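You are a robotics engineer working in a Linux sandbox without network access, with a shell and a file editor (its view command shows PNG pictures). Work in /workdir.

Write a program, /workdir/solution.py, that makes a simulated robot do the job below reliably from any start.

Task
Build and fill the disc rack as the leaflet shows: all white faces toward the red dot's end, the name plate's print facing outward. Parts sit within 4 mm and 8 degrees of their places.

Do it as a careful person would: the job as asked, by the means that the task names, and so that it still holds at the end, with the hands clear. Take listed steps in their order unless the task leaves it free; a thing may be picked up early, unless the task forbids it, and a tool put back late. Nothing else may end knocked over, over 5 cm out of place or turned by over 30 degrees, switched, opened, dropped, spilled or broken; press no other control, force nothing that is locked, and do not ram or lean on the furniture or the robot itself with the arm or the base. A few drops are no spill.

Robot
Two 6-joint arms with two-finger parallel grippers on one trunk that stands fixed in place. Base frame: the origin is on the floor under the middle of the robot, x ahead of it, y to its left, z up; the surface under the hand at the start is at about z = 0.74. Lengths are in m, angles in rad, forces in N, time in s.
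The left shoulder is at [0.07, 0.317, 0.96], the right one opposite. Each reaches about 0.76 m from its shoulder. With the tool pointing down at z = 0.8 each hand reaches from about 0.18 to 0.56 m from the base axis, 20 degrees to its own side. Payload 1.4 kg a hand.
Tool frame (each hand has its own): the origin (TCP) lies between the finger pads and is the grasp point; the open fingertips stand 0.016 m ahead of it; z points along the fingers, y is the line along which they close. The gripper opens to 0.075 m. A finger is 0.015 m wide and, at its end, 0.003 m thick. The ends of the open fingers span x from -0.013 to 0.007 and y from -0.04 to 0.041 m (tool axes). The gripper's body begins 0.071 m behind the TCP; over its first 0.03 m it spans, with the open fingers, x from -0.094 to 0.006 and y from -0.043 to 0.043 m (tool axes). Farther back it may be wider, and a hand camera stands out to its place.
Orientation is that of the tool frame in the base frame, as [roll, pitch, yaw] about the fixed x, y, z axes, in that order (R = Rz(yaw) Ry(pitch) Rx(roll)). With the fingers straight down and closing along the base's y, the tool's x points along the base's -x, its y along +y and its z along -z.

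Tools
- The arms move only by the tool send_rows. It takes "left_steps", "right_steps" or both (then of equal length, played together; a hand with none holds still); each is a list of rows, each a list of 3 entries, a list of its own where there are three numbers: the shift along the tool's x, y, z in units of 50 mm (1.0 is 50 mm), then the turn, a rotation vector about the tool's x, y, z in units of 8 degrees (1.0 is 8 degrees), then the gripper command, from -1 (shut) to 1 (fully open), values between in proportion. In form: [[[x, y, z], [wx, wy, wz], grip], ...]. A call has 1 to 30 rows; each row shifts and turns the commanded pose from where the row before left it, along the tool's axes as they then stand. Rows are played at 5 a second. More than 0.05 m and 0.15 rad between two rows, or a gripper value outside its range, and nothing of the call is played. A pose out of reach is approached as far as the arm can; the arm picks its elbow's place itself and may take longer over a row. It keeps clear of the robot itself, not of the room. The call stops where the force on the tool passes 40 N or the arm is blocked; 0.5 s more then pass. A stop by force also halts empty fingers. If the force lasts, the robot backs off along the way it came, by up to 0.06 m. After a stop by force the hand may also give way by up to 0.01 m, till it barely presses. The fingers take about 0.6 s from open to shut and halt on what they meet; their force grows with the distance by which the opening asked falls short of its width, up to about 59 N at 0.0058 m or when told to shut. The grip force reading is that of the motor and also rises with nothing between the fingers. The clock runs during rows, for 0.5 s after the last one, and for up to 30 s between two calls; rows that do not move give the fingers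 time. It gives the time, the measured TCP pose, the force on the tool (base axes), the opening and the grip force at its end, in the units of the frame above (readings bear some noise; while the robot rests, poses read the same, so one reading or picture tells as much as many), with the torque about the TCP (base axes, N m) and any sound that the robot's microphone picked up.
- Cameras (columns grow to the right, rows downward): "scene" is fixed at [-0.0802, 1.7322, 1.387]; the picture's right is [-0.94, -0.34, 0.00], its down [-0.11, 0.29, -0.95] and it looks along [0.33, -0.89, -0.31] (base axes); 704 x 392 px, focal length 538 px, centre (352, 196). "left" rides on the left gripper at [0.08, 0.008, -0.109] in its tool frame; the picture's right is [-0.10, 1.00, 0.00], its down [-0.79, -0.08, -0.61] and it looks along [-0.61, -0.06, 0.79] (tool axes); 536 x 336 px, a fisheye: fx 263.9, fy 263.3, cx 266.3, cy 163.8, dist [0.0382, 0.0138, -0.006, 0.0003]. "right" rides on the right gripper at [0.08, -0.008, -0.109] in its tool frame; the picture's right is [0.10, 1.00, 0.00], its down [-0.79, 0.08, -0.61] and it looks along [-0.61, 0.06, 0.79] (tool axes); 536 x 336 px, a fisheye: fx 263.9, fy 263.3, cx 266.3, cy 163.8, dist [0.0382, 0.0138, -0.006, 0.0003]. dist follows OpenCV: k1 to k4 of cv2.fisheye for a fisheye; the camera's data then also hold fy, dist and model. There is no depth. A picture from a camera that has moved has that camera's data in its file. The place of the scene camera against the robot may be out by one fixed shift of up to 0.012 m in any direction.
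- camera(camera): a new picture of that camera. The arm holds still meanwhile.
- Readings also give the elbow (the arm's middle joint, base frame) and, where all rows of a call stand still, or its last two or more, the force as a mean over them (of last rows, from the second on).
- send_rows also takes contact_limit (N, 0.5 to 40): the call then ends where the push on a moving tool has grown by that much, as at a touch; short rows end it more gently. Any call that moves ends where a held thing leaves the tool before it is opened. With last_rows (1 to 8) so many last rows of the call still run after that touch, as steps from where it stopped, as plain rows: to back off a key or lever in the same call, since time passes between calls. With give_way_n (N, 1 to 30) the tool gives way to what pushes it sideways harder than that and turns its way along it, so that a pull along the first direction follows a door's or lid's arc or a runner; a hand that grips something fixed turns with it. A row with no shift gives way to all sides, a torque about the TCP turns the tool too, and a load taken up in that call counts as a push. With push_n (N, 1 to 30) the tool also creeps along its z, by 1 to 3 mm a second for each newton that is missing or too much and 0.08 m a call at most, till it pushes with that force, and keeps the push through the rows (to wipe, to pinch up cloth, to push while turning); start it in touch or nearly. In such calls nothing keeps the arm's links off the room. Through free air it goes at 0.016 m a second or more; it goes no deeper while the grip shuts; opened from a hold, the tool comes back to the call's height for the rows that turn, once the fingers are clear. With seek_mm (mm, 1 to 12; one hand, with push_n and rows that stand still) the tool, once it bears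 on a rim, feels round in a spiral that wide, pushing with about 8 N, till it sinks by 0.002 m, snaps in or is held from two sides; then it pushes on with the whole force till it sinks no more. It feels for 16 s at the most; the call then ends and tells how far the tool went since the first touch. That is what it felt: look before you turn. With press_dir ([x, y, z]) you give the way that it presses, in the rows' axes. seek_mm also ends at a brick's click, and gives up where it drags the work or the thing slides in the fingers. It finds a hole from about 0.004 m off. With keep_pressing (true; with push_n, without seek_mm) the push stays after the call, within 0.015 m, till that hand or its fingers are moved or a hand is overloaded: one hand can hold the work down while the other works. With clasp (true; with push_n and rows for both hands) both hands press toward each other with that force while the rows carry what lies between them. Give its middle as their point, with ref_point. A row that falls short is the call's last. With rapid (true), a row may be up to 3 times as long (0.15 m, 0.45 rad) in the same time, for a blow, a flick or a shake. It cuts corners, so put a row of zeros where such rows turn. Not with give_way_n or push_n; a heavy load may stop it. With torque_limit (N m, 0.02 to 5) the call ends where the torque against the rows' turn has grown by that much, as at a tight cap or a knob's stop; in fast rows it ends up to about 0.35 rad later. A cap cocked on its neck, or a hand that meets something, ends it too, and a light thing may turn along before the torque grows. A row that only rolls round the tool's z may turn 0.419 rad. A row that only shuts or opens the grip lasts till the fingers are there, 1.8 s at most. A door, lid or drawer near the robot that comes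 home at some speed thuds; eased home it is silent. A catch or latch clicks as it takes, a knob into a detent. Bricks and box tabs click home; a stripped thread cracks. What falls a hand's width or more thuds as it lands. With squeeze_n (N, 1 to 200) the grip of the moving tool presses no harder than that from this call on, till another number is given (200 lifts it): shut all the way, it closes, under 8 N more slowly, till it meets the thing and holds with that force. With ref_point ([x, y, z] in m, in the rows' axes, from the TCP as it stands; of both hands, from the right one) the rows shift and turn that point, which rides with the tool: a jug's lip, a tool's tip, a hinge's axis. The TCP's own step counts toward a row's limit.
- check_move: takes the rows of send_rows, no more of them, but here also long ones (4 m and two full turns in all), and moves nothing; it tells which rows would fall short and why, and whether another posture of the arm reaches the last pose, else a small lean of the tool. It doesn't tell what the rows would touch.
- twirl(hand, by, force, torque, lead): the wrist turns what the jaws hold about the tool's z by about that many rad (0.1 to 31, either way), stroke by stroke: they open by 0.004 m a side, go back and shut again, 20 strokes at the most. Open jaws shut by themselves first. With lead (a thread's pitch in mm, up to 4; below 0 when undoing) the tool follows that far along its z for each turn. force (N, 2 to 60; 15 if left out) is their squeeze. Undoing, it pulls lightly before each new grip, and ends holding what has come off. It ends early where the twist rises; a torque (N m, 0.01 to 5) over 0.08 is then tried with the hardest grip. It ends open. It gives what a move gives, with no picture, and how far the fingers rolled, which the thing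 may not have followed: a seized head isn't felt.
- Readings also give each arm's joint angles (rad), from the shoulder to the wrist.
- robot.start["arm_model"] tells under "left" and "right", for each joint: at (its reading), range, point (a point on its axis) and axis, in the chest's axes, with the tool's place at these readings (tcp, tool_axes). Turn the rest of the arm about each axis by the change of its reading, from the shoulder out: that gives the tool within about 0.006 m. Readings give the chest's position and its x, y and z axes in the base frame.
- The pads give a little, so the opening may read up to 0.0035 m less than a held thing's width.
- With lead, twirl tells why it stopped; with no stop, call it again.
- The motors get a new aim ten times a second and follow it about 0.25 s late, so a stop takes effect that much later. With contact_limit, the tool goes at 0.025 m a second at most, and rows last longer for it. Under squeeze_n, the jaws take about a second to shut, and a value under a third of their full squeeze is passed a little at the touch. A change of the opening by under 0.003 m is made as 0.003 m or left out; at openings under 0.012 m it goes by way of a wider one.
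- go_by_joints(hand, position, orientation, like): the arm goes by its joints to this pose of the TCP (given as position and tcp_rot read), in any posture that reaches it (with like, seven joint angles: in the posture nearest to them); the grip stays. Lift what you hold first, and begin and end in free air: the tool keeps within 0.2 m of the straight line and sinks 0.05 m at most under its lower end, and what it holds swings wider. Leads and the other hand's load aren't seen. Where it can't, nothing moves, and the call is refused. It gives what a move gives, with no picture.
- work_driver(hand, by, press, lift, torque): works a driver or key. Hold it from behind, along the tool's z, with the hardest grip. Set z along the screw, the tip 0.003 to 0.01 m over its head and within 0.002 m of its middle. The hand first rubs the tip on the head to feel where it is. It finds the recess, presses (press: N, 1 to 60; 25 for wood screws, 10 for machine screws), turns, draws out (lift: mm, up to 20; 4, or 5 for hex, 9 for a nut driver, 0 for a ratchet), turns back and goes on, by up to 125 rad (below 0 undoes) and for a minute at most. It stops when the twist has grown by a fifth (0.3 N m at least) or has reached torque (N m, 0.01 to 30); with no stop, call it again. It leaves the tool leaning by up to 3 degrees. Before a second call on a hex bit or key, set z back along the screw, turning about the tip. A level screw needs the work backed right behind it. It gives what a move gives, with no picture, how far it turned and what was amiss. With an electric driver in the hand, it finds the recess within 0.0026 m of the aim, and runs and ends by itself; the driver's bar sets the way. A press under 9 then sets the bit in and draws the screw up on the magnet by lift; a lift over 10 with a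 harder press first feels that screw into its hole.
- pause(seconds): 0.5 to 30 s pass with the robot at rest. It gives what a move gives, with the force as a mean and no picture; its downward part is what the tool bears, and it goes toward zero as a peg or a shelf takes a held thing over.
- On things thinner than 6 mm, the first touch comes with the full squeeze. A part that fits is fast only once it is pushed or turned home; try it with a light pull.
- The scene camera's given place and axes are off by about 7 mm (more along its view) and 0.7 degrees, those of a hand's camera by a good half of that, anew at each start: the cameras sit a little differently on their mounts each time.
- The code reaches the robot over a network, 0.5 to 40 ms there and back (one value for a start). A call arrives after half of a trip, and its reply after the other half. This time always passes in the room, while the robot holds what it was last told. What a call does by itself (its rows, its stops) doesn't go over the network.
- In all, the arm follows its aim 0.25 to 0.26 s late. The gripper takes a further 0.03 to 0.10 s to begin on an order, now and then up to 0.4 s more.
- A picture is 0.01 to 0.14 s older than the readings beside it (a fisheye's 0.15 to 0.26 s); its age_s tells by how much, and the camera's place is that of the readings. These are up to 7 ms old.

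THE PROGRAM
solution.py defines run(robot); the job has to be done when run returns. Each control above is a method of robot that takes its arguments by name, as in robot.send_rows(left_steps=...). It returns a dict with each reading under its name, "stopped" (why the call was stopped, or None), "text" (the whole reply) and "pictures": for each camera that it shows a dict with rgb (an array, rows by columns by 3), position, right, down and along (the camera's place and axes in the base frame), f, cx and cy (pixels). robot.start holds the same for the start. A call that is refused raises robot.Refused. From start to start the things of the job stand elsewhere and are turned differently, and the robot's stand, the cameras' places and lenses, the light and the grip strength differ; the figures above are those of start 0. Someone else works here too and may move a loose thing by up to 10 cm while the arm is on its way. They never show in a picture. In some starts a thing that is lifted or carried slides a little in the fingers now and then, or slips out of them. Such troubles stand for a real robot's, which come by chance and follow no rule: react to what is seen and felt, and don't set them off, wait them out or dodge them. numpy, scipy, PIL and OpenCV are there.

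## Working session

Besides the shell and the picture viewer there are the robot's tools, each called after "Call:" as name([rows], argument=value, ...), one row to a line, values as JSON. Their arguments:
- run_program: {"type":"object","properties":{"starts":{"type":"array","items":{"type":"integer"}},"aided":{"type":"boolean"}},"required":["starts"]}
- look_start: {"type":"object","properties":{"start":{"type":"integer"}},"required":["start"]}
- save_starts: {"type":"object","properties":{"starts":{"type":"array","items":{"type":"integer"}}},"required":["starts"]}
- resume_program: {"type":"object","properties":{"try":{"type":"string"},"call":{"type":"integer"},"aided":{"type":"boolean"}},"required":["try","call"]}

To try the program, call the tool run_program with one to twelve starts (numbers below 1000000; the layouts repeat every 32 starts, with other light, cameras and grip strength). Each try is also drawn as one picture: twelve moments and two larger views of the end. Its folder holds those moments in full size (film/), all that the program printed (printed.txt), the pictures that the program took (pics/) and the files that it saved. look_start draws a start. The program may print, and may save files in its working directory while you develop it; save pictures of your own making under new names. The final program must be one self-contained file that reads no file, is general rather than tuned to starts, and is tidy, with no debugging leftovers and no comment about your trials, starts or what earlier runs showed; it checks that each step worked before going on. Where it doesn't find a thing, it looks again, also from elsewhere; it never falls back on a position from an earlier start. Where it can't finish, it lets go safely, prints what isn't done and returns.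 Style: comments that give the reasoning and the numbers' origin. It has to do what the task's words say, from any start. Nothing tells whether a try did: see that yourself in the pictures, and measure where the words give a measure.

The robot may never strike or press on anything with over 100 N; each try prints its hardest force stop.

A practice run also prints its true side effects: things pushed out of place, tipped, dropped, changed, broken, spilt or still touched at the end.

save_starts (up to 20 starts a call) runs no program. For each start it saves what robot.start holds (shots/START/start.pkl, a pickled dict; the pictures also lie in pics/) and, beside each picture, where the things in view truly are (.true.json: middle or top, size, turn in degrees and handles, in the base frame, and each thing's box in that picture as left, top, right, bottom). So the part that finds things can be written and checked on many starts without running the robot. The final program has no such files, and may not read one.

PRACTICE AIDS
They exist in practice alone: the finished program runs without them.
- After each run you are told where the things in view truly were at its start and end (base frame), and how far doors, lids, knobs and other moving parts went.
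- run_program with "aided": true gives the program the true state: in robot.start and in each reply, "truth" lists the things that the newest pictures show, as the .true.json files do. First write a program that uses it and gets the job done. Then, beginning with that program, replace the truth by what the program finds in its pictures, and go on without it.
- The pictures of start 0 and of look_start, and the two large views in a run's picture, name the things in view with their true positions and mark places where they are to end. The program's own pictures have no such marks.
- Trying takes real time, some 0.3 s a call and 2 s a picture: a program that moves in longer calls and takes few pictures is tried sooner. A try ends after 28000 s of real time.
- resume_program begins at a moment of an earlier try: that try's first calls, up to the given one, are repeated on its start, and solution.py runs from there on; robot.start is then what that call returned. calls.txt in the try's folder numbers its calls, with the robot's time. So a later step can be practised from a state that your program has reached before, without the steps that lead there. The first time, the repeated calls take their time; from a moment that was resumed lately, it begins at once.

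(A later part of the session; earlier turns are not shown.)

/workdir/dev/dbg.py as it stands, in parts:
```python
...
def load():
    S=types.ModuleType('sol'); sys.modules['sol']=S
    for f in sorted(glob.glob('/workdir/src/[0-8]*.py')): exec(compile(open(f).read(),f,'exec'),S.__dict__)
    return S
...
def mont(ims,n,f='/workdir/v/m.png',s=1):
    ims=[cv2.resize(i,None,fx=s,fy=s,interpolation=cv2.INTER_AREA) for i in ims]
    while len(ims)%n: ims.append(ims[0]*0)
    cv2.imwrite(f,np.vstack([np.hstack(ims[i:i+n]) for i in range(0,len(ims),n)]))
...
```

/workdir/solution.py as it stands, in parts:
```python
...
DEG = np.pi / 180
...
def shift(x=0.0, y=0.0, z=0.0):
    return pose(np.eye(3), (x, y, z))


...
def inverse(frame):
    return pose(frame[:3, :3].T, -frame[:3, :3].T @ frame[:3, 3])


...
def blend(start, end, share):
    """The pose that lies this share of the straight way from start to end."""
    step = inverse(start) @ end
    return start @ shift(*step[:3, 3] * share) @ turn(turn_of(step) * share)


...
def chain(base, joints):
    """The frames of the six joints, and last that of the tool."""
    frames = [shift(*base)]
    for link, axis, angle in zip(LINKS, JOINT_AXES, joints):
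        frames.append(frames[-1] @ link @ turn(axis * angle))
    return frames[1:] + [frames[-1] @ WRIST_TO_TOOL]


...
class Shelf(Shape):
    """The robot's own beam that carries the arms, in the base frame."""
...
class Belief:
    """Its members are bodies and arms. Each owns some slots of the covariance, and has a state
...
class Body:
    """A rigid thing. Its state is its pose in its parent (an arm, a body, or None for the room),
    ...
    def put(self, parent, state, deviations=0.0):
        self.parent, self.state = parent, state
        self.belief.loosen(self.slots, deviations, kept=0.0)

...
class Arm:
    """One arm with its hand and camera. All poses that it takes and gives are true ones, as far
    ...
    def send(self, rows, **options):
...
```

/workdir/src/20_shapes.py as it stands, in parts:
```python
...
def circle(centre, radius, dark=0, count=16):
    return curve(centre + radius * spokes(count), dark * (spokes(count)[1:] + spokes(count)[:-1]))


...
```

```bash
cd /workdir && cat src/40_vision.py src/50_arm.py src/90_dev.py
```

```text
# ---------------------------------------------------------------------------------------------
# Seeing
# ---------------------------------------------------------------------------------------------

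# From log red, green and blue to brightness and two colour contrasts. Red against green gets the
# most weight: it parts the plinth from the pale wood and hardly changes in a shadow.
CONTRASTS = np.float32([[0.35, 2.5, 0], [0.45, -2.5, 0.8], [0.2, 0, -0.8]])
FAINT, CLEAR = 0.03, 0.12  # log contrast a pixel: wood grain stays below the first
GAMMA = 2.2


def edge_strength(slopes, one_way):
    return np.where(one_way, np.maximum(slopes[..., 0], 0), length(slopes))


class View:
    """One picture of a hand camera."""

    def __init__(self, camera, picture):
        self.camera, self.belief, self.picture = camera, camera.belief, picture
        self.rgb = np.float32(picture["rgb"])
        self.size = np.array(self.rgb.shape[1::-1])
        # The lens blurs light, not pixel values, so an edge is at its true place only in
        # linear light. The rough search can do with a softer picture.
        self.light = cv2.GaussianBlur((self.rgb / 255) ** GAMMA, (0, 0), 0.6)
        soft = np.log(cv2.GaussianBlur(self.rgb, (0, 0), 1.1) + 12) @ CONTRASTS
        self.slopes = [cv2.Sobel(soft, -1, 1, 0) / 8, cv2.Sobel(soft, -1, 0, 1) / 8]
        for slope in self.slopes:
            slope[[0, -1]] = slope[:, [0, -1]] = 0

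    def pixels(self, points):
        """OpenCV's fisheye model. The given centre counts from the corner of the first pixel."""
        lens = self.picture
        local = apply(inverse(self.camera.world()), points)
        aside = length(local[..., :2])[..., None] + 1e-12
        angle = np.arctan2(aside, local[..., 2:])
        bent = angle * np.polyval([*lens["dist"][::-1], 1], np.minimum(angle, 1.6) ** 2)
        return (local[..., :2] * bent / aside * (lens["f"], lens["fy"])
                + (lens["cx"] - 0.5, lens["cy"] - 0.5))

    def shows(self, points, obstacles):
        """Which points are inside the picture (its corners are black) and not hidden."""
        offsets = abs(self.pixels(points) - self.size / 2)
        shown = (offsets < self.size / 2 - 5).all(1) & (length(offsets) < 0.53 * self.size[0])
        eye = self.camera.world()[:3, 3]
        for body in obstacles:
            into = inverse(body.world())
            local, local_eye = apply(into, points), apply(into, eye)
            for solid in body.shape.solids:
                if solid.heights(local_eye).max() > 0.015:  # else it is the camera's own housing
                    shown[shown] = ~solid.hides(local[shown], local_eye, body.shape.grown * MM)
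        return shown

    def colours(self, points):
        pixels = np.float32(self.pixels(points))
        return cv2.remap(self.rgb, pixels[..., 0], pixels[..., 1], cv2.INTER_LINEAR)

    def samples(self, bodies):
        """The edge samples that ought to show, and how the belief's slots move their pixels."""
        eye = self.camera.world()[:3, 3]
        rows, owners = [], []
        for index, body in enumerate(bodies):
            frame = body.world()
            edges = body.shape.edges(apply(inverse(frame), eye)).reshape(-1, 3, 3) @ frame[:3, :3].T
            edges[:, 0] += frame[:3, 3]
            rows.append(edges)
            owners += [index] * len(edges)
        rows = np.vstack(rows)
        own_fingers = isinstance(bodies[0].shape, Hand)
        shown = self.shows(rows[:, 0], [] if own_fingers else self.belief.bodies())
        points, stretch, bright = rows[shown].transpose(1, 0, 2)
        owners = np.array(owners)[shown]
        pixels = self.pixels(points)
        lens = np.stack([self.pixels(points + 1e-5 * axis) - pixels for axis in (X, Y, Z)], 2) / 1e-5
        along = np.einsum("nij,nj->ni", lens, stretch)
        normals = along[:, ::-1] * (-1, 1) / (length(along)[:, None] + 1e-9)
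        normals[np.einsum("ni,nij,nj->n", normals, lens, bright) < 0] *= -1
        twists = np.array([body.twists() for body in bodies]) - self.camera.twists()
        motion = np.concatenate([lens, np.cross(points[:, None], lens)], 2) @ twists[owners]
        # Samples nearer together than 4 pixels tell the same thing twice.
        return SimpleNamespace(pixels=pixels, normals=normals, one_way=bright.any(1), motion=motion,
                               weights=np.minimum(length(along) / 4, 1), owners=owners)

    def nearest_edges(self, samples, reach):
        """For each sample: how far along its normal the likeliest edge is, and how clear (0 to 1)."""
        steps = np.arange(-reach - 1, reach + 1.1, 0.5)
        points = samples.pixels[:, None] + steps[:, None] * samples.normals[:, None]
        aside = (samples.normals[:, ::-1] * (-1, 1))[:, None]
        light = sum(cv2.remap(self.light, np.float32(points + k * aside), None, cv2.INTER_CUBIC,
                              borderMode=cv2.BORDER_REPLICATE) for k in (-1, 0, 1)) / 3
        slopes = (light[:, 2:] - light[:, :-2]) / (light.mean(1, keepdims=True) + 0.01)
        strength = edge_strength(slopes @ CONTRASTS / GAMMA, samples.one_way[:, None])
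        before, here, after = strength[:, :-2], strength[:, 1:-1], strength[:, 2:]
        peaks = here * ((here >= before) & (here > after) & (here > FAINT))
        offsets = steps[2:-2] + 0.25 * (before - after) / np.minimum(before - 2 * here + after, -1e-9)
        best = np.arange(len(peaks)), (peaks * np.exp(-(steps[2:-2] / reach) ** 2)).argmax(1)
        return np.where(peaks[best] > 0, offsets[best], reach), np.minimum(peaks[best] / CLEAR, 1)

    def support(self, bodies):
        """The share of the bodies' edges that the picture has within a pixel of their place."""
        samples = self.samples(bodies)
        if samples.weights.sum() < 5:
            return 0.0
        offsets, clarity = self.nearest_edges(samples, 2)
        return np.average((abs(offsets) < 1) * clarity, weights=samples.weights)

    def rough_step(self, samples, root, reach):
        """Try many plausible changes of the belief (in standard deviations: columns of root) and
        give the one that lays the samples best on edges. The three changes that move the pixels
        most are scanned in a grid up to reach pixels; the best hits are then varied in all six."""
        picked = slice(None, None, 1 + len(samples.pixels) // 300)
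        pixels, normals, weights = samples.pixels[picked], samples.normals[picked], samples.weights[picked]
        motion = (samples.motion[picked] @ root).reshape(2 * len(pixels), -1)
        _, sizes, modes = np.linalg.svd(motion / np.sqrt(len(pixels)), full_matrices=False)
        sizes, modes = sizes[:6] + 1e-6, modes[:6]

        def best_of(trials):
            moved = pixels + (trials @ (motion @ modes.T).T).reshape(len(trials), -1, 2)
            columns, rows = np.clip(moved.round().astype(int), 0, self.size - 1).transpose(2, 0, 1)
            slopes = sum(self.slopes[k][rows, columns] * np.float32(normals[:, k, None]) for k in (0, 1))
            hits = np.minimum(edge_strength(slopes, samples.one_way[picked]) / CLEAR, 1)
            merit = hits @ weights / weights.sum() - 0.004 * (trials ** 2).sum(1)
            return trials[np.argsort(-merit)[:25]]

        counts = (np.minimum(3.2 * sizes[:3], (reach, reach, reach / 2)) / 2).astype(int)
        grid = np.array(list(product(*(range(-n, n + 1) for n in counts), [0], [0], [0])))
        best = best_of(2 * grid / sizes)
        chance = np.random.default_rng(0)
        for spread in (2.0, 1.2, 0.7):
            noise = chance.normal(size=(30, *best.shape)) * np.minimum(spread / sizes, 0.7)
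            best = best_of(np.vstack([best, *(best + noise)]))
        return best[0] @ modes

    def fit(self, bodies, need=0.5, reach=30):
        """Correct the belief so that the bodies' edges lie on those of the picture (an iterated
        Kalman update). Gives their support; if that is under need, nothing changes and it gives 0."""
        saved = self.belief.save()
        values, vectors = np.linalg.eigh(self.belief.covariance)
        root = (vectors * np.sqrt(abs(values)))[:, values > 1e-14]
        step = None
        for radius in (None, 4, 3, 2, 2):
            samples = self.samples(bodies)
            if samples.weights.sum() < 5:
                self.belief.restore(saved)
                return 0.0
            if radius is None:
                step = self.rough_step(samples, root, reach)
            else:
                offsets, clarity = self.nearest_edges(samples, radius)
                effect = np.einsum("ni,nij->nj", samples.normals, samples.motion) @ root
                wanted = offsets + effect @ step
                # An edge is found to half a pixel. The models' own errors don't average out,
                # so a picture counts as 100 samples at most.
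                trust = clarity * samples.weights * min(1, 100 / samples.weights.sum()) / 0.5 ** 2
                for _ in range(4):
                    weights = trust / (1 + ((wanted - effect @ step) / (0.3 * radius)) ** 2)
                    information = np.eye(len(step)) + effect.T @ (effect * weights[:, None])
                    step = np.linalg.solve(information, effect.T @ (weights * wanted))
            self.belief.restore(saved, root @ step)
        support = self.support(bodies)
        if support < need:
            self.belief.restore(saved)
            return 0.0
        self.belief.covariance = root @ np.linalg.solve(information, root.T)
        return support

    def sightings(self, shape, count):
        """Poses on the bench where a plan view of the picture has the shape's pattern, best first."""
        cell, cells = 2.5 * MM, 400
        corner = self.camera.world()[:2, 3] - cell * cells / 2
        plan = np.dstack([*(np.mgrid[:cells, :cells] * cell + corner[:, None, None]),
                          np.full((cells, cells), TABLE + shape.height * MM)])
        hands = [body for body in self.belief.bodies() if isinstance(body.shape, Hand)]
        shown = self.shows(plan.reshape(-1, 3), hands).reshape(cells, cells)
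        tint = np.float32((tints(self.colours(plan), shown)[shape.tint] - 0.5) * shown)
        merits = []
        for yaw in shape.yaws:
            half = int(length(shape.outside).max() * MM / cell) + 8
            pattern = np.zeros((2 * half + 1, 2 * half + 1), np.float32)
            for points, sign in ((shape.inside, 1), (shape.outside, -1)):
                spots = (points @ turn(Z * yaw * DEG)[:2, :2].T * MM / cell).round().astype(int)
                np.add.at(pattern, tuple(spots.T + half), sign / len(points))
            merits.append(cv2.filter2D(tint, -1, pattern, borderType=cv2.BORDER_CONSTANT))
        merit, yaws = np.max(merits, 0), np.argmax(merits, 0)
        found = []
        while len(found) < count and merit.max() > shape.likeness:
            spot = np.unravel_index(merit.argmax(), merit.shape)
            found.append(shift(*plan[spot][:2], TABLE) @ turn(Z * shape.yaws[yaws[spot]] * DEG))
            merit[length(plan - plan[spot]) < shape.apart * MM] = 0
        return found

    def tone(self, body, points_mm):
        """The log colour of a body at those of these points that show, or NaN if none does."""
        points = apply(body.world(), np.array(points_mm) * MM)
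        points = points[self.shows(points, self.belief.bodies())]
        return np.log(np.median(self.colours(points[None])[0], 0) + 8) if len(points) else np.full(3, np.nan)

    def confirms(self, body):
        """Edges hardly tell which way round the plinth or a disc lies, but colours do."""
        if isinstance(body.shape, Plinth):
            red, green, _ = (self.tone(body, 3 * spokes(8) + (-123, -36, 28))
                             - self.tone(body, 13 * spokes(8) + (-123, -36, 28)))
            return red - green > 0.3
        if isinstance(body.shape, Disc):
            up, ring = np.sign(body.world()[2, 0]), np.roll(spokes(16), 1, 1)
            against_bench = self.tone(body, 12 * ring + 5 * up * X) - self.tone(body, 38 * ring)
            return (against_bench.mean() + 0.15) * up > 0
        return True

    def recognise(self, body, places, need):
        """Fit the body at each of these places and keep the best fit, if it is good enough."""
        parent, before = body.parent, self.belief.save()
        best, outcome = 0.0, before
        for place in places:
            body.put(None, place)
            body.may_have_slid(40, 10)
            support = self.fit(body.family(), need, reach=12)
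            if support > best and self.confirms(body):
                best, outcome = support, self.belief.save()
            self.belief.restore(before)
        self.belief.restore(outcome)
        body.parent = None if best else parent
        return best

    def search(self, body):
        """Look for a thing anywhere on the bench."""
        places = [place @ guise for place in self.sightings(body.shape, body.shape.rivals)
                  for guise in body.shape.guises]
        return self.recognise(body, places, need=0.55)


def tints(colours, shown):
    """How far (0 to 1) each cell of a plan view has each tint. Colours are taken against the
    bench's, which is the commonest warm one, so the light and the camera's cast drop out."""
    logs = np.log(colours + 8)
    wood = shown & (logs[..., 0] - logs[..., 2] > 0.25)
    logs = logs - (np.median(logs[wood], 0) if wood.any() else 0)
    bright = logs.mean(2)

    def ramp(values, low, high):
        return np.clip((values - low) / (high - low), 0, 1)

    grey = np.maximum(ramp(logs[..., 2] - logs[..., 0], 0.12, 0.32), ramp(-bright, 1.1, 1.5))
    return {"red": ramp(logs[..., 0] - logs[..., 1], 0.1, 0.25),
            "grey": grey,
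            "slate": grey * ramp(-bright, 0.1, 0.4),
            "shade": ramp(cv2.blur(bright, (9, 9)) - bright, -0.4, 0.4)}


# ---------------------------------------------------------------------------------------------
# Moving
# ---------------------------------------------------------------------------------------------

WIDEST = 0.075  # the gripper's full opening
# How the true joints differ from their readings, as fitted to pictures of a thing at rest:
# a fixed offset, a play that is new after every move, and a sag of the wrist under the hand's
# weight (rad for each metre of lever).
JOINT_OFFSET = np.array([0.8, 0.8, 0.8, 1.5, 1.5, 2.5]) * DEG
JOINT_PLAY = np.array([0.15, 0.15, 0.15, 0.2, 0.2, 0.25]) * DEG
WRIST_SAG = 0.16


class Arm:
    """One arm with its hand and camera. All poses that it takes and gives are true ones, as far
    as they are known; its state is the offsets, the play and the sag."""

    def __init__(self, robot, belief, name):
        self.robot, self.name = robot, name
        self.side = 1 if name == "left" else -1
        self.base = np.array([0.06, 0.3 * self.side, 0.96])
        self.state = np.r_[np.zeros(12), WRIST_SAG]
        belief.enrol(self, np.r_[JOINT_OFFSET, JOINT_PLAY, 0.04])
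        # The mean of the mounts that the robot reports; its description gives the scatter.
        right, along = np.array([[-0.0983, 0.9952, 0.001], [-0.6093, -0.0606, 0.7906]])
        right, along = right * (self.side, 1, self.side), along * (1, self.side, 1)
        axes = Rotation.from_matrix(np.c_[right, np.cross(along, right), along]).as_matrix()
        self.camera = Body(belief, name + " camera", Shape())
        self.camera.put(self, pose(axes, (0.08, 0.0078 * self.side, -0.1097)), doubt(4, 0.3))
        self.hand = Body(belief, name + " hand", None)
        self.hand.put(self, shift())
        self.joints = np.zeros(6)
        self.read(robot.start)
        self.asked_opening = self.opening

    def read(self, reply):
        self.reading = pose(Rotation.from_euler("xyz", reply[self.name + "_tcp_rot"]).as_matrix(),
                            reply[self.name + "_position"])
        joints = joints_for(self.base, self.reading)
        kept = np.exp(-abs(joints - self.joints) / (5 * DEG))  # of what was known about the play
        self.state = self.state * np.r_[np.ones(6), kept, 1]
        self.belief.loosen(self.slots[6:12], JOINT_PLAY * np.sqrt(1 - kept ** 2), kept)
        self.joints = joints
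        self.opening = reply[self.name + "_opening"]
        self.force = np.array(reply[self.name + "_force"])
        self.hand.shape = Hand(self.opening)

    def correct(self, step):
        self.state = self.state + step

    def lever(self, joints):
        """How far out from the wrist's pitch joint the hand's weight hangs."""
        frames = chain(self.base, joints)
        return (apply(frames[5], 0.06 * Z) - frames[3][:3, 3]) @ frames[0][:3, 0]

    def errors(self, joints):
        return self.state[:6] + self.state[6:12] + np.eye(6)[3] * self.state[12] * self.lever(joints)

    def frames(self):
        return chain(self.base, self.joints + self.errors(self.joints))

    def world(self):
        return self.frames()[-1]

    def twists(self):
        frames = np.array(self.frames()[:6])
        axes = np.einsum("nij,nj->ni", frames[:, :3, :3], JOINT_AXES)
        joints = np.c_[np.cross(frames[:, :3, 3], axes), axes].T
        twists = np.zeros((6, len(self.belief.covariance)))
        twists[:, self.slots] = np.c_[joints, joints, joints[:, 3] * self.lever(self.joints)]
        return twists

    def load(self):
        """The part in the fingers, if any."""
        held = [body for body in self.belief.bodies() if body.parent is self]
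        return held[2] if len(held) > 2 else None

    def view(self, picture=None, bent=0.6):
        self.belief.loosen(self.slots[6:12], bent * JOINT_PLAY)
        self.belief.loosen(self.slots[:6], 0.03 * DEG)  # the error model is not exact
        return View(self.camera, picture or self.robot.camera(camera=self.name)["pictures"][self.name])

    # -- what the arm can do

    def slack(self, tool):
        """How far the joint that is nearest to its limit stays from it; below 0 out of reach."""
        joints = joints_for(self.base, tool)
        joints = joints - self.errors(joints)
        return min((joints - JOINT_MIN).min(), (JOINT_MAX - joints).min())

    def clearance(self, tools, opening, ignore=(), load=None):
        """The least room that the hand has to spare in these poses. It needs 1 mm at the
        fingertips, which are aimed by sight, and 10 mm from the casing on."""
        points = np.vstack([(solid.corners[:, None] * share + solid.corners * (1 - share)).reshape(-1, 3)
                            for solid in Hand(opening).solids for share in (0.25, 0.5)])
        points = np.unique(points.round(4), axis=0)
        margins = np.interp(points[:, 2], (-0.06, 0.01), (10 * MM, 1 * MM))
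        if load:
            corners = apply(load.state, np.vstack([solid.corners for solid in load.shape.solids]))
            points, margins = np.vstack([points, corners]), np.r_[margins, np.zeros(len(corners))]
        points = np.array([apply(tool, points) for tool in tools])
        gaps = points[..., 2] - TABLE
        for body in self.belief.bodies():
            if body.parent is not self and body not in ignore:
                local = apply(inverse(body.world()), points)
                for solid in body.shape.solids:
                    near = ((local > solid.corners.min(0) - 0.04) & (local < solid.corners.max(0) + 0.04)).all(2)
                    gaps[near] = np.minimum(gaps[near], solid.heights(local[near]).max(1))
        return (gaps - margins).min(1)

    # -- moves

    def send(self, rows, **options):
        grip = 2 * self.asked_opening / WIDEST - 1
        rows = [[list(row[:3, 3] / 0.05), list(turn_of(row) / (8 * DEG)), min(grip, 1.0)] for row in rows]
        for first in range(0, len(rows), 30):
            reply = self.robot.send_rows(**{self.name + "_steps": rows[first:first + 30]}, **options)
            for member in self.belief.members:
                if isinstance(member, Arm):
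                    member.read(reply)
            if reply["stopped"]:
                break
        return reply

    def move(self, *goals, stride=0.035, opening=None, rest=0, **options):
        """Go straight through the goals. The rows are reckoned from where the arm is read to be,
        while they act on what it was last told, so each move also makes up for the last one's lag."""
        if opening is not None:
            self.asked_opening = opening
        last, rows = self.reading, []
        for goal in goals:
            joints = joints_for(self.base, goal)
            aim = chain(self.base, np.clip(joints - self.errors(joints), JOINT_MIN - 0.1 * np.eye(6)[2], JOINT_MAX))[-1]
            way = inverse(last) @ aim
            count = 1 + int(max(length(way[:3, 3]) / stride, length(turn_of(way)) / 0.145))
            stations = [blend(last, aim, k / count) for k in range(count + 1)]
            rows += [inverse(a) @ b for a, b in zip(stations, stations[1:])]
            last = aim
        return self.send(rows + [shift()] * max(rest, not rows), **options)

    def misses(self, goal):
        """How far the fingertips are from a goal, as one length. The way in which they close
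        counts fully, as it needs to be the most exact; a degree counts as a millimetre."""
        miss = inverse(self.world() @ shift(*FINGERTIP)) @ goal @ shift(*FINGERTIP)
        return max(length(miss[:3, 3] * (0.6, 1, 0.5)), length(turn_of(miss)) * MM / DEG)

    def settle(self, goal, within):
        """Friction leaves the arm some millimetres off, so ask again for what is missing. The
        still rows let it come to rest for the next picture, which is 0.25 s old."""
        for _ in range(3):
            self.move(goal, stride=0.015, rest=1)
            if self.misses(goal) < within:
                break

    def rise(self, height, **options):
        self.move(shift(z=height) @ self.world(), **options)

    def route(self, goal):
        """Poses that lead to the goal: up, over by turning all joints evenly (which stays within
        their ranges), and down. It is the lowest one with 15 mm to spare, else the freest."""
        start, best = self.world(), (-np.inf, None)
        opening = max(self.opening, self.asked_opening)
        enough = min(0.015, *self.clearance([start, goal], opening, load=self.load())) - 1 * MM
        for lifts in sorted(product((0, 0.04, 0.09, 0.15), repeat=2), key=sum):
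            first, last = (np.clip(joints_for(self.base, shift(z=lift) @ end), JOINT_MIN, JOINT_MAX)
                           for lift, end in zip(lifts, (start, goal)))
            count = 1 + int(max(length(last - first) / 0.12, length((goal - start)[:3, 3]) / 0.03))
            poses = [chain(self.base, joints)[-1] for joints in np.linspace(first, last, count + 1)]
            room = self.clearance(poses, opening, load=self.load()).min()
            if room > best[0]:
                best = room, poses[lifts[0] == 0:] + [goal] * (lifts[1] > 0)
            if room >= enough:
                break
        return best[1]

    def travel(self, goal, opening=None):
        if opening is not None:
            self.asked_opening = opening
        self.move(*self.route(goal), stride=0.045, rest=1)




# ---- development hooks
import sys, os, time, pickle, traceback
sys.path.insert(0, '/workdir/dev')
import dbg
_S = SimpleNamespace(turn_of=turn_of, DEG=DEG)
_G = SimpleNamespace(n=0, view=None, t=0.0, calls=0, log=None, fits=[])
def NOTE(*a):
    f = lambda x: (dbg.brief(_S, x) if x.shape == (4, 4) else x.round(2)) if isinstance(x, np.ndarray) else round(float(x), 2) if isinstance(x, float) else x
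    if _G.log: print(f'{_G.t:.0f}s c{_G.calls} p{_G.n}', *map(f, a), ' '.join(_G.fits), file=_G.log, flush=True)
    _G.fits = []
def _flush():
    if _G.view is not None:
        cv2.imwrite(f'ov/{_G.n:03d}.jpg', dbg.overlay(_G.view, text=f'{_G.n} {_G.t:.0f}s'), [1, 85]); _G.view = None
_view, _send, _fit, _run = Arm.view, Arm.send, View.fit, run
def _v(self, picture=None, **k):
    _flush(); v = _view(self, picture, **k); _G.n += 1; _G.calls += picture is None; _G.view = v
    pickle.dump((self, v.picture), open(f'ov/{_G.n:03d}.pkl', 'wb')); return v
def _s(self, rows, **k):
    _flush(); r = _send(self, rows, **k); _G.t = r['time_s']; _G.calls += (len(rows) + 29) // 30
    print(f'{_G.t:.1f} c{_G.calls}', self.name, len(rows), k, dbg.brief(_S, self.reading)[:3], (self.joints / DEG).round(1), self.force, round(self.opening * 1e3, 1), file=_G.moves, flush=True)
    if r['stopped']: NOTE('STOPPED', r['stopped'])
    return r
def _f(self, bodies, *a, **k):
    r = _fit(self, bodies, *a, **k); _G.fits.append(f'{bodies[0].name[:3]}:{r:.2f}'); return r
Arm.__getstate__ = lambda s: {k: v for k, v in s.__dict__.items() if k != 'robot'}
def run(robot):
    import types
    m = types.ModuleType('sol'); m.__dict__.update(globals()); sys.modules['sol'] = m
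    for c in list(globals().values()):
        if isinstance(c, type) and c.__module__ == Setback.__module__ and c is not Setback: c.__module__ = 'sol'
    Arm.view, Arm.send, View.fit = _v, _s, _f
    os.makedirs('ov', exist_ok=True); _G.log = open('log.txt', 'w'); _G.moves = open('moves.txt', 'w'); t = time.time()
    try: _run(robot)
    except Exception: NOTE(traceback.format_exc()); print(traceback.format_exc().splitlines()[-1])
    _flush(); print(f'robot {_G.t:.0f}s, real {time.time() - t:.0f}s, cpu {time.process_time():.0f}s, {_G.n} pictures')
```

```bash
cd /workdir && cat dev/ov.py dev/dbg.py; cat dev/dry.py; sed -n 88,125p runs/011_start1/moves.txt | cut -c1-220
```

```text
from dbg import *
# ov.py run scale cols [box=x0,y0,x1,y1] numbers...
a=sys.argv[1:]; d=sorted(glob.glob(f'/workdir/runs/*{a[0]}'))[-1]; b=(0,0,536,336)
if a[3].startswith('box='): b=tuple(map(int,a.pop(3)[4:].split(',')))
mont([cv2.imread(f'{d}/ov/{int(n):03d}.jpg')[2*b[1]:2*b[3],2*b[0]:2*b[2]] for n in a[3:]],int(a[2]),s=float(a[1]))
"""development helpers: load src parts, overlays"""
import glob, pickle, json, types, sys, os, time
os.environ.setdefault('OMP_NUM_THREADS','1')
import numpy as np, cv2
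np.set_printoptions(precision=3,suppress=True,linewidth=170)
def load():
    S=types.ModuleType('sol'); sys.modules['sol']=S
    for f in sorted(glob.glob('/workdir/src/[0-8]*.py')): exec(compile(open(f).read(),f,'exec'),S.__dict__)
    return S
def overlay(view,bodies=None,s=2,text=''):
    im=cv2.resize(view.picture['rgb'][:,:,::-1],None,fx=s,fy=s,interpolation=cv2.INTER_CUBIC).copy()
    for b in bodies or [b for b in view.belief.bodies() if type(b.shape).__name__ not in('Shape','Hand','Shelf')]:
        m=view.samples([b])
        if not len(m.pixels): continue
        o,c=view.nearest_edges(m,2)
        for u,w,r in zip(m.pixels,c,o): cv2.circle(im,tuple(((u+.5)*s*16-8).astype(int)),int(6*s),(0,255,0) if w>0 and abs(r)<1 else (255,0,255),-1,cv2.LINE_AA,4)
    cv2.putText(im,text,(5,im.shape[0]-8),0,.4*s,(0,255,255),1,cv2.LINE_AA)
    return im
def mont(ims,n,f='/workdir/v/m.png',s=1):
    ims=[cv2.resize(i,None,fx=s,fy=s,interpolation=cv2.INTER_AREA) for i in ims]
    while len(ims)%n: ims.append(ims[0]*0)
    cv2.imwrite(f,np.vstack([np.hstack(ims[i:i+n]) for i in range(0,len(ims),n)]))
def truth(s):
    th={}
    for f in glob.glob(f'/workdir/shots/{s}/pics/*.true.json'):
        for t in json.load(open(f))['things']: th[(t['name'],tuple(t['centre']))]=t
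    return list(th.values())
def brief(S,T): return np.r_[T[:3,3]*1e3,S.turn_of(T)/S.DEG].round(1)
"""kinematic dry run of the job on saved layouts: perfect arms, no pictures"""
from dbg import *
import traceback
S=load(); from sol import *
V='-v' in sys.argv
S.NOTE=lambda *a:V and a[0] not in('aim','IN','HOME','given') and print('   ',*[brief(S,x) if getattr(x,'shape',0)==(4,4) else np.round(x,2) if not isinstance(x,str) else x for x in a])
class Rob:
    Refused=ValueError
    def __init__(s,d):
        s.start=d; s.d=dict(d); s.T={h:pose(Rotation.from_euler('xyz',d[h+'_tcp_rot']).as_matrix(),d[h+'_position']) for h in('left','right')}; s.w={'left':0,'right':0}; s.t=0; s.n=0; s.worst={}
    def camera(s,camera): s.n+=1; return dict(pictures={camera:{'x':1}})
    def send_rows(s,**k):
        for h in s.T:
            rows=k.get(h+'_steps',[]); assert len(rows)<=30
            for p,w,g in rows:
                assert length(p)<=1 and length(w)*8*DEG<=.15 and -1<=g<=1
                s.T[h]=s.T[h]@shift(*np.array(p)*.05)@turn(np.array(w)*8*DEG); s.t+=.2
                o=(g+1)/2*.075; s.w[h]*=o<s.w[h]; s.d[h+'_opening']=max(o,s.w[h])
            s.d[h+'_position']=s.T[h][:3,3]; s.d[h+'_tcp_rot']=Rotation.from_matrix(s.T[h][:3,:3]).as_euler('xyz')
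        s.t+=.5; return dict(s.d)
class FV:
    def __init__(s,camera,picture): s.camera=camera
    def fit(s,*a,**k): return .9
    support=fit
    def __getattr__(s,k): return lambda *a,**k:True
    def search(s,b):
        if not b.known(): b.put(None,W[b.name])
        return .9
    def sightings(s,shape,n): return [p for p in W['discs']]
    def recognise(s,b,places,need): b.put(None,places[int(places[0][0,3]*1e3)%2]); return .9
S.View=FV
co=Job.close_on
def close_on(self,arm,part,grip,width):
    arm.robot.w[arm.name]=width-.001; p=part.world()[:2,3]
    if part in self.discs: W['discs']=[d for d in W['discs'] if length(d[:2,3]-p)>.02]
    return co(self,arm,part,grip,width)
Job.close_on=close_on
ro=Arm.route
def route(self,goal):
    P=ro(self,goal); c=self.clearance(P,self.opening,load=self.load()).min(); sl=self.slack(goal)
    if c<-.002 or sl<-.02: print('    route',self.name,getattr(self.load(),'name',''),'clear %.3f slack %.2f'%(c,sl),self.world()[:3,3],goal[:3,3])
    return P
Arm.route=route
for s in [int(a) for a in sys.argv[1:] if a!='-v'] or range(22):
    d=pickle.load(open(f'/workdir/shots/{s}/start.pkl','rb')); tr=truth(s)
    th=lambda n:[shift(*t['centre'][:2],.74)@turn(Z*t['yaw']*DEG) for t in tr if t['name']==n]
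    W=dict(plinth=th('rack plinth')[0],rail=th('rack rail')[0],holder=th('name plate')[0]@shift(y=-.0675),discs=th('show disc'))
    rng=np.random.default_rng(s)
    while len(W['discs'])<8:
        p=shift(rng.uniform(.25,.6),rng.uniform(-.35,-.2),.74)
        if min(length(p[:2,3]-q[:2,3]) for q in W['discs'])>.08: W['discs'].append(p)
    r=Rob(d); t=time.time()
    try: S.run(r); e=''
    except Setback as x: e=str(x)
    except Exception: e=traceback.format_exc()[-500:]
    print(s,'%.0fs %d pictures, cpu %.0f'%(r.t,r.n,time.time()-t),e)
```

```bash
cd /workdir && tail -32 runs/011_start1/moves.txt | cut -c1-200; python3 dev/ov.py 011_start1 1.3 3 box=170,100,370,280 30 31 34 37 39 40
```

```text
91.8 c77 left 3 {} [504.4 233.4 825.2] [-9.1 45.8 61.4 62.8  0.4  7.2] [-0.1  0.  -2.7] 34.0
94.9 c78 left 13 {} [396.1 543.2 822.9] [33.8 42.6 67.9 65.   1.6 26.2] [ 3.4  2.8 -0.4] 26.2
95.8 c79 left 2 {} [400.1 546.6 823.9] [33.9 43.2 66.6 65.2  1.6 26.2] [-4.8 -3.4 -0.5] 26.2
97.3 c81 left 4 {} [398.4 546.9 793.5] [34.  45.9 69.2 60.2  1.6 27.1] [-0.1 -0.6  2.7] 26.2
98.8 c83 left 3 {} [398.2 546.9 793.2] [34.  45.8 69.4 60.   1.5 27. ] [0.1 0.3 2.1] 7.1
100.1 c84 left 4 {} [399.7 546.6 828.6] [33.9 43.1 65.6 66.7  1.5 27. ] [ 0.  -0.5 -1.9] 7.1
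103.2 c85 left 13 {} [513.4 291.7 881.4] [-1.5 37.1 63.5 63.3  2.8 15.8] [-0.5  0.5  3.3] 6.8
104.2 c86 left 2 {} [515.  293.5 877.8] [-1.2 37.5 63.7 62.6  3.1 15.7] [-0.9  0.   1.1] 6.8
105.7 c88 left 4 {} [514.6 293.  844.3] [-1.1 39.6 68.  56.3  3.  14.2] [ 0.4 -0.8  1.9] 6.8
106.6 c89 left 2 {} [515.  292.4 843.1] [-1.1 39.9 67.7 56.5  3.3 14.1] [-6.4  0.4  0.9] 6.8
107.8 c91 left 2 {} [516.4 290.8 845. ] [-1.3 40.2 66.8 57.2  3.3 13.7] [-5.5  0.8 -0.6] 6.8
108.7 c92 left 2 {} [513.5 291.3 842.8] [-1.2 40.2 67.3 57.2  3.2 13.6] [2.9 0.4 1.1] 6.8
109.6 c93 left 2 {} [515.4 290.6 844.1] [-1.3 40.3 66.8 57.3  3.3 13.7] [-5.4  0.4 -0.7] 6.8
116.1 c95 left 29 {} [522.1 286.8 835.8] [-2.5 54.2 43.8 77.   1.1 13.2] [-5.5  1.2  9.7] 6.8
117.7 c97 left 4 {} [520.6 287.5 842.7] [-2.5 54.9 41.1 80.   1.  13.3] [-7.8  0.1 -0.9] 6.8
118.8 c98 left 3 {} [512.5 291.2 841.5] [-1.7 40.8 66.4 58.2  1.9 13.5] [ 6.  -0.9 -0.8] 6.8
119.8 c99 left 2 {} [514.  290.1 844.8] [-1.6 39.9 67.2 57.2  2.7 13.4] [ 5.5 -1.8  0.2] 6.8
120.9 c101 left 2 {} [515.2 290.9 845.1] [-1.5 40.  67.1 57.1  2.6 13.5] [ 2.8 -1.3  0.9] 6.8
121.8 c102 left 2 {} [514.8 291.4 844.7] [-1.4 40.  67.2 57.1  2.7 13.5] [ 3.7 -0.1  1.2] 6.8
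128.4 c104 left 29 {} [523.8 290.5 835.7] [-2.2 53.7 44.7 75.9  0.7 13.4] [-6.   1.6 10.4] 6.8
130.0 c106 left 4 {} [522.5 290.  842.9] [-2.3 54.5 41.8 79.1  0.7 13.3] [-8.1  1.1 -0.4] 6.8
131.1 c107 left 3 {} [512.3 291.8 841. ] [-1.9 41.1 66.  58.7  1.2 13.4] [ 6.7 -0.4 -1. ] 6.8
132.0 c108 left 2 {} [515.2 290.4 843.6] [-1.7 40.6 66.4 57.8  2.4 13.9] [ 5.5 -0.5 -0.5] 6.8
133.1 c110 left 2 {} [514.8 291.8 843.6] [-1.5 40.3 66.8 57.4  2.5 13.9] [ 5.5 -0.4 -1.2] 6.8
139.7 c112 left 29 {} [522.6 289.9 836. ] [-2.3 53.2 45.5 75.4  0.6 13.4] [-6.7  0.5  9.2] 6.8
141.3 c114 left 4 {} [521.9 288.9 843.8] [-2.4 53.6 43.1 78.2  0.4 13. ] [-6.2  0.8 -1. ] 6.8
142.4 c115 left 3 {} [513.1 291.4 842. ] [-1.9 40.8 66.4 58.1  1.4 13.6] [ 5.4 -1.3 -0.2] 6.8
143.3 c116 left 2 {} [514.3 289.5 842.6] [-1.9 40.7 66.4 57.9  2.  13.7] [ 2.  -0.1 -0.9] 6.8
144.2 c117 left 2 {} [515.3 290.1 844.2] [-1.8 40.2 66.9 57.2  1.9 13.7] [ 4.9 -0.3 -1.2] 6.8
145.4 c119 left 2 {} [515.5 292.  844.7] [-1.6 40.1 67.  57.1  2.1 13.8] [-1.1 -1.  -2.1] 6.8
151.9 c121 left 29 {} [522.2 289.9 836.3] [-2.4 53.8 44.5 76.4  0.4 13.6] [-6.8  0.6  7. ] 6.8
153.5 c123 left 4 {} [521.7 289.7 843.9] [-2.4 53.9 42.6 78.6  0.3 13.6] [-5.  -0.5 -1.5] 6.8
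```

View /workdir/v/m.png

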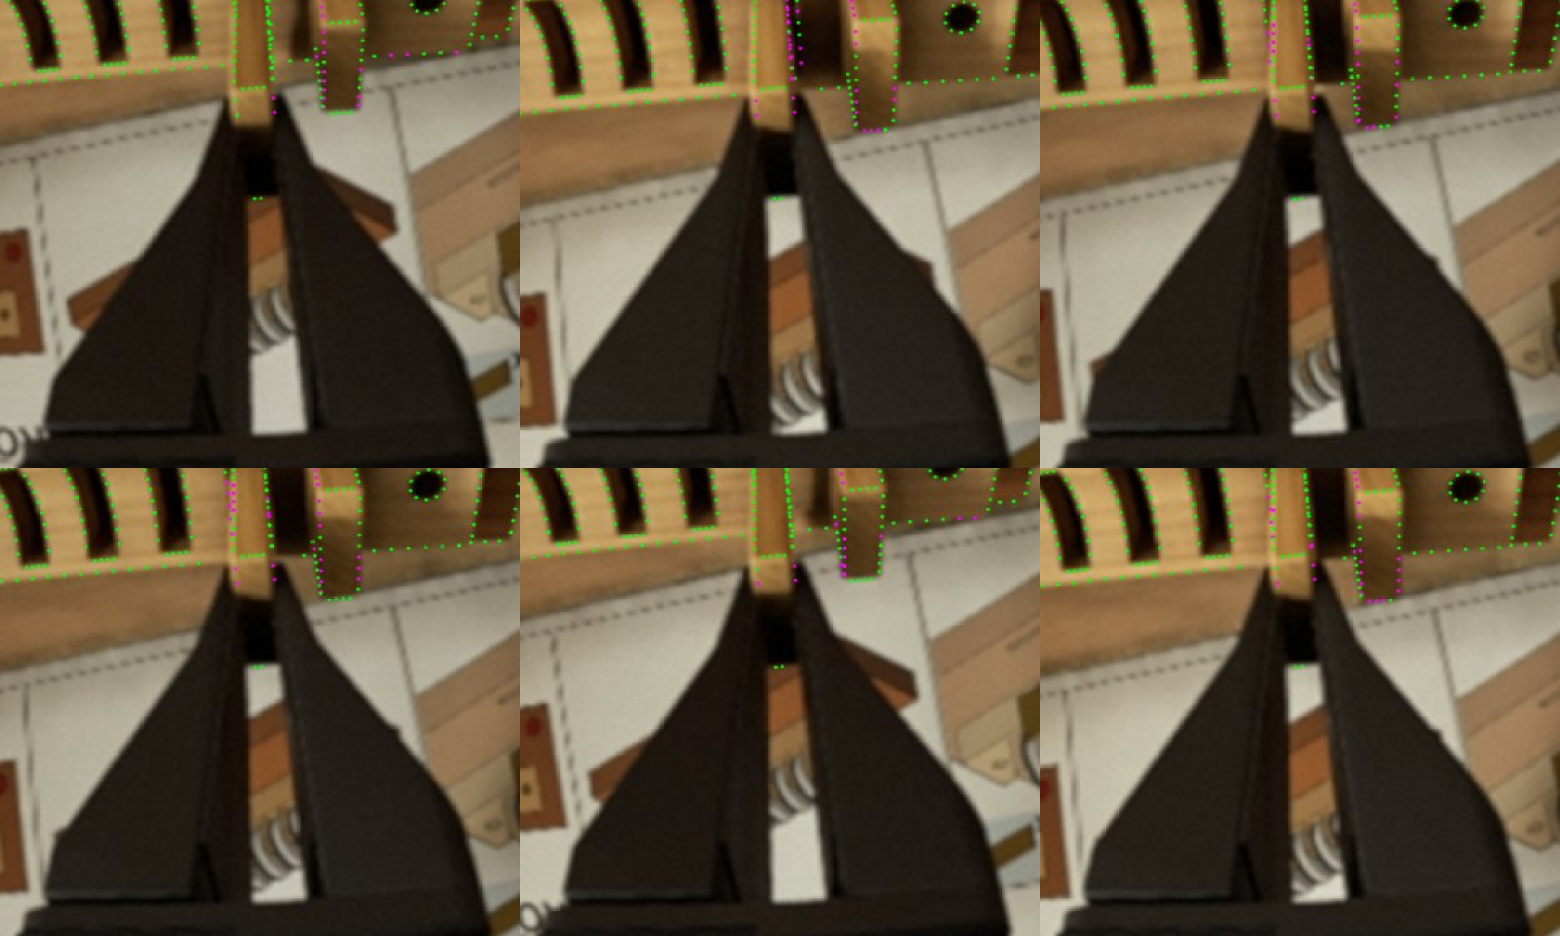

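```bash
cd /workdir && cat > dev/raw.py <<'EOF'
from dbg import *
S=load(); from sol import *
# raw.py run scale cols [box=x0,y0,x1,y1] numbers...   (pictures without overlay, brightened)
a=sys.argv[1:]; d=sorted(glob.glob(f'/workdir/runs/*{a[0]}'))[-1]; b=(0,0,536,336)
if a[3].startswith('box='): b=tuple(map(int,a.pop(3)[4:].split(',')))
ims=[]
for n in a[3:]:
    arm,p=pickle.load(open(f'{d}/ov/{int(n):03d}.pkl','rb'))
    im=(255*(p['rgb'][b[1]:b[3],b[0]:b[2],::-1]/255.)**.75).astype(np.uint8)
    im=cv2.resize(im,None,fx=float(a[1]),fy=float(a[1]),interpolation=cv2.INTER_CUBIC); cv2.putText(im,n,(3,14),0,.5,(0,255,255)); ims.append(im)
mont(ims,int(a[2]))
EOF
python3 dev/raw.py 011_start1 3.2 4 box=210,30,330,170 30 31 33 34 36 37 39 40
```

```text
(no output)
```

View /workdir/v/m.png

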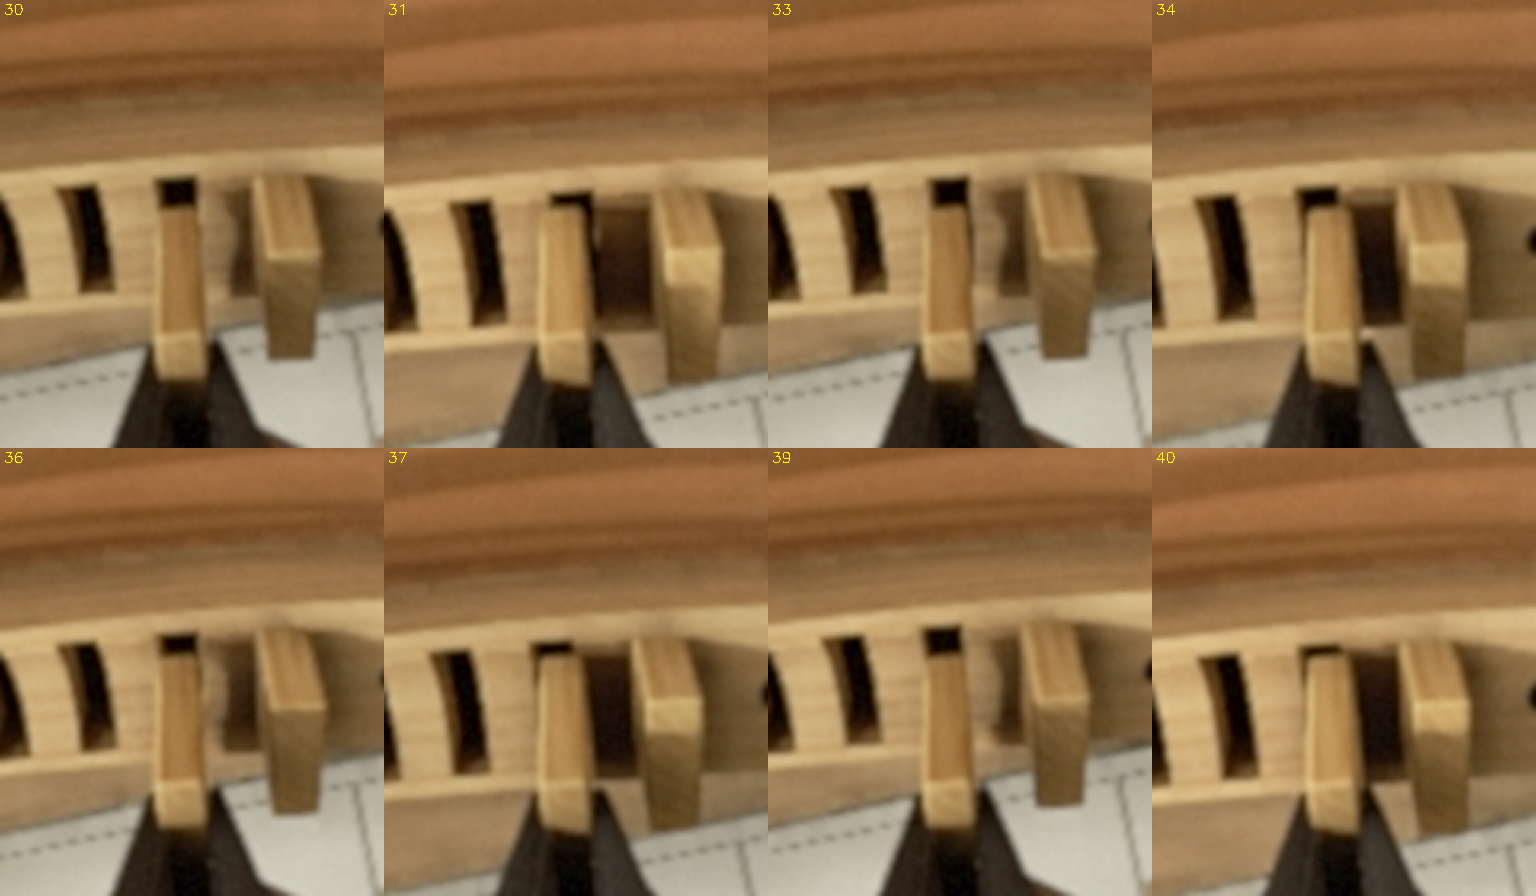

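```bash
cd /workdir && mkdir -p exp && cat > exp/fric.py <<'EOF'
import pickle
def run(robot):
    b=Belief(); arm=Arm(robot,b,'left'); Body(b,"shelf",Shelf()).put(None,shift())
    cmd=arm.reading.copy(); log=[]
    def go(q,n=1,rest=0):
        nonlocal cmd
        T=chain(arm.base,q)[-1]; st=[blend(cmd,T,k/n) for k in range(n+1)]
        r=arm.send([inverse(a)@c for a,c in zip(st,st[1:])]+[shift()]*rest); cmd=T
        log.append((q.copy(),n,rest,arm.joints.copy(),{k:v for k,v in r.items() if k!='pictures'}))
    arm.asked_opening=.01
    q0=np.array([-1.5,36,62,66,2,13])*DEG; go(q0,24,2); q=q0.copy()
    for size,n in((.1,12),(.3,6),(1,3)):
        for s in (1,-1,-1,1):
            for k in range(n): q=q+s*size*DEG*np.array([1,1,-1,2,2,2]); go(q)
    rng=np.random.default_rng(0)
    for k in range(110):
        q=q+rng.normal(size=6)*rng.choice([.08,.2,.5],6)*np.array([1,1,1,2,2,2])*DEG-.02*(q-q0); go(q)
    pickle.dump(log,open('fric.pkl','wb'))
EOF
cat src/[1-5]*.py exp/fric.py > solution.py
```

```text
(no output)
```

Call:
run_program(starts=[1])

```text
start 1: the program ran to its end; ended at 145 s after 195 calls; force stops 0; side effects: none; picture: runs/012_start1/film.png
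truly, at the start (base frame, m): rack plinth middle [0.491, 0.236, 0.761], turned -102.0 degrees; rack rail middle [0.28, 0.29, 0.764], turned -37.0 degrees; divider middle [0.4, 0.546, 0.767], turned -79.0 degrees; divider middle [0.407, 0.511, 0.767], turned -79.0 degrees; divider middle [0.414, 0.475, 0.767], turned -79.0 degrees; divider middle [0.421, 0.44, 0.767], turned -79.0 degrees; divider middle [0.465, 0.559, 0.767], turned -79.0 degrees; divider middle [0.472, 0.523, 0.767], turned -79.0 degrees; divider middle [0.479, 0.488, 0.767], turned -79.0 degrees; name plate middle [0.528, 0.516, 0.761], turned -79.0 degrees; show disc middle [0.257, -0.067, 0.745], turned -118.0 degrees; show disc middle [0.245, 0.012, 0.745], turned -105.0 degrees; show disc middle [0.597, -0.099, 0.745], turned 31.0 degrees; show disc middle [0.398, 0.021, 0.745], turned -97.0 degrees; show disc middle [0.498, -0.046, 0.745], turned -79.0 degrees; show disc middle [0.491, -0.188, 0.745], turned -24.0 degrees
truly, at the end (base frame, m): rack plinth middle [0.491, 0.236, 0.761], turned -102.0 degrees; rack rail middle [0.28, 0.29, 0.764], turned -37.0 degrees; divider middle [0.4, 0.546, 0.767], turned -79.0 degrees; divider middle [0.407, 0.511, 0.767], turned -79.0 degrees; divider middle [0.414, 0.475, 0.767], turned -79.0 degrees; divider middle [0.421, 0.44, 0.767], turned -79.0 degrees; divider middle [0.465, 0.559, 0.767], turned -79.0 degrees; divider middle [0.472, 0.523, 0.767], turned -79.0 degrees; divider middle [0.479, 0.488, 0.767], turned -79.0 degrees; name plate middle [0.528, 0.516, 0.761], turned -79.0 degrees; show disc middle [0.257, -0.067, 0.745], turned -118.0 degrees; show disc middle [0.245, 0.012, 0.745], turned -105.0 degrees; show disc middle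 [0.597, -0.099, 0.745], turned 31.0 degrees; show disc middle [0.398, 0.021, 0.745], turned -97.0 degrees; show disc middle [0.498, -0.046, 0.745], turned -79.0 degrees; show disc middle [0.491, -0.188, 0.745], turned -24.0 degrees
```

```bash
cd /workdir && cat > exp/fplot.py <<'EOF'
import pickle,numpy as np,sys
try:
    import matplotlib; matplotlib.use('Agg'); import matplotlib.pyplot as plt
except Exception as e: plt=None; print(e)
import cv2
L=pickle.load(open(sys.argv[1],'rb'))
print(L[3][4]['text'][:900]); print({k:v for k,v in L[3][4].items() if k.startswith('left')})
c=np.degrees([l[0] for l in L]); q=np.degrees([l[3] for l in L])
im=np.full((6*190,1500,3),255,np.uint8)
for j in range(6):
    lo,hi=min(c[:,j].min(),q[:,j].min()),max(c[:,j].max(),q[:,j].max())
    for v,col in((c,(255,0,0)),(q,(0,0,255))):
        p=np.c_[np.arange(len(c))*1490/len(c)+5,190*j+185-(v[:,j]-lo)/(hi-lo)*180]
        cv2.polylines(im,[(p*16).astype(np.int32)],False,col,1,cv2.LINE_AA,4)
        for u in p: cv2.circle(im,tuple(u.round().astype(int)),2,col,-1)
    cv2.putText(im,f'J{j+1} {lo:.1f}..{hi:.1f}',(1300,190*j+15),0,.5,(0,0,0))
cv2.imwrite('v/m.png',im)
EOF
python3 exp/fplot.py runs/012_start1/fric.pkl
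```

```text
No module named 'matplotlib'
time_s: 7.9
left_position: [0.5093, 0.2934, 0.8961]
left_tcp_rot: [3.113, 0.274, 2.874]
left_force: [-1.7, -1.6, 0.4]
left_ft_torque: [0.04, -0.04, 0.01]
left_opening: 0.0099
left_grip_force: 0.2
left_joint angles: [0.023, 0.632, 0.0, 1.314, 0.923, 1.532, -0.236]
left_elbow: [0.236, 0.2959, 1.1729]
right_position: [0.3095, -0.3653, 0.9632]
right_tcp_rot: [-3.133, -0.005, 3.134]
right_force: [0.3, 0.9, 0.1]
right_ft_torque: [0.0, 0.02, 0.04]
right_opening: 0.0751
right_grip_force: 0.0
right_joint angles: [-0.215, 0.113, 0.0, 1.773, 1.258, 1.58, -0.208]
right_elbow: [0.1089, -0.3112, 1.2219]
left joints allow a turn about the tool's z of: [1.745, -2.269]
chest position: [-0.0, -0.0002, 0.96]
chest axes: [[1.0, 0.0, 0.0], [0.0, 1.0, 0.0], [0.0, 0.0, 1.0]]
{'left_position': [0.5093, 0.2934, 0.8961], 'left_tcp_rot': [3.113, 0.274, 2.874], 'left_force': [-1.7, -1.6, 0.4], 'left_ft_torque': [0.04, -0.04, 0.01], 'left_opening': 0.0099, 'left_grip_force': 0.2, 'left_joint angles': [0.023, 0.632, 0.0, 1.314, 0.923, 1.532, -0.236], 'left_elbow': [0.236, 0.2959, 1.1729], "left joints allow a turn about the tool's z of": [1.745, -2.269]}
```

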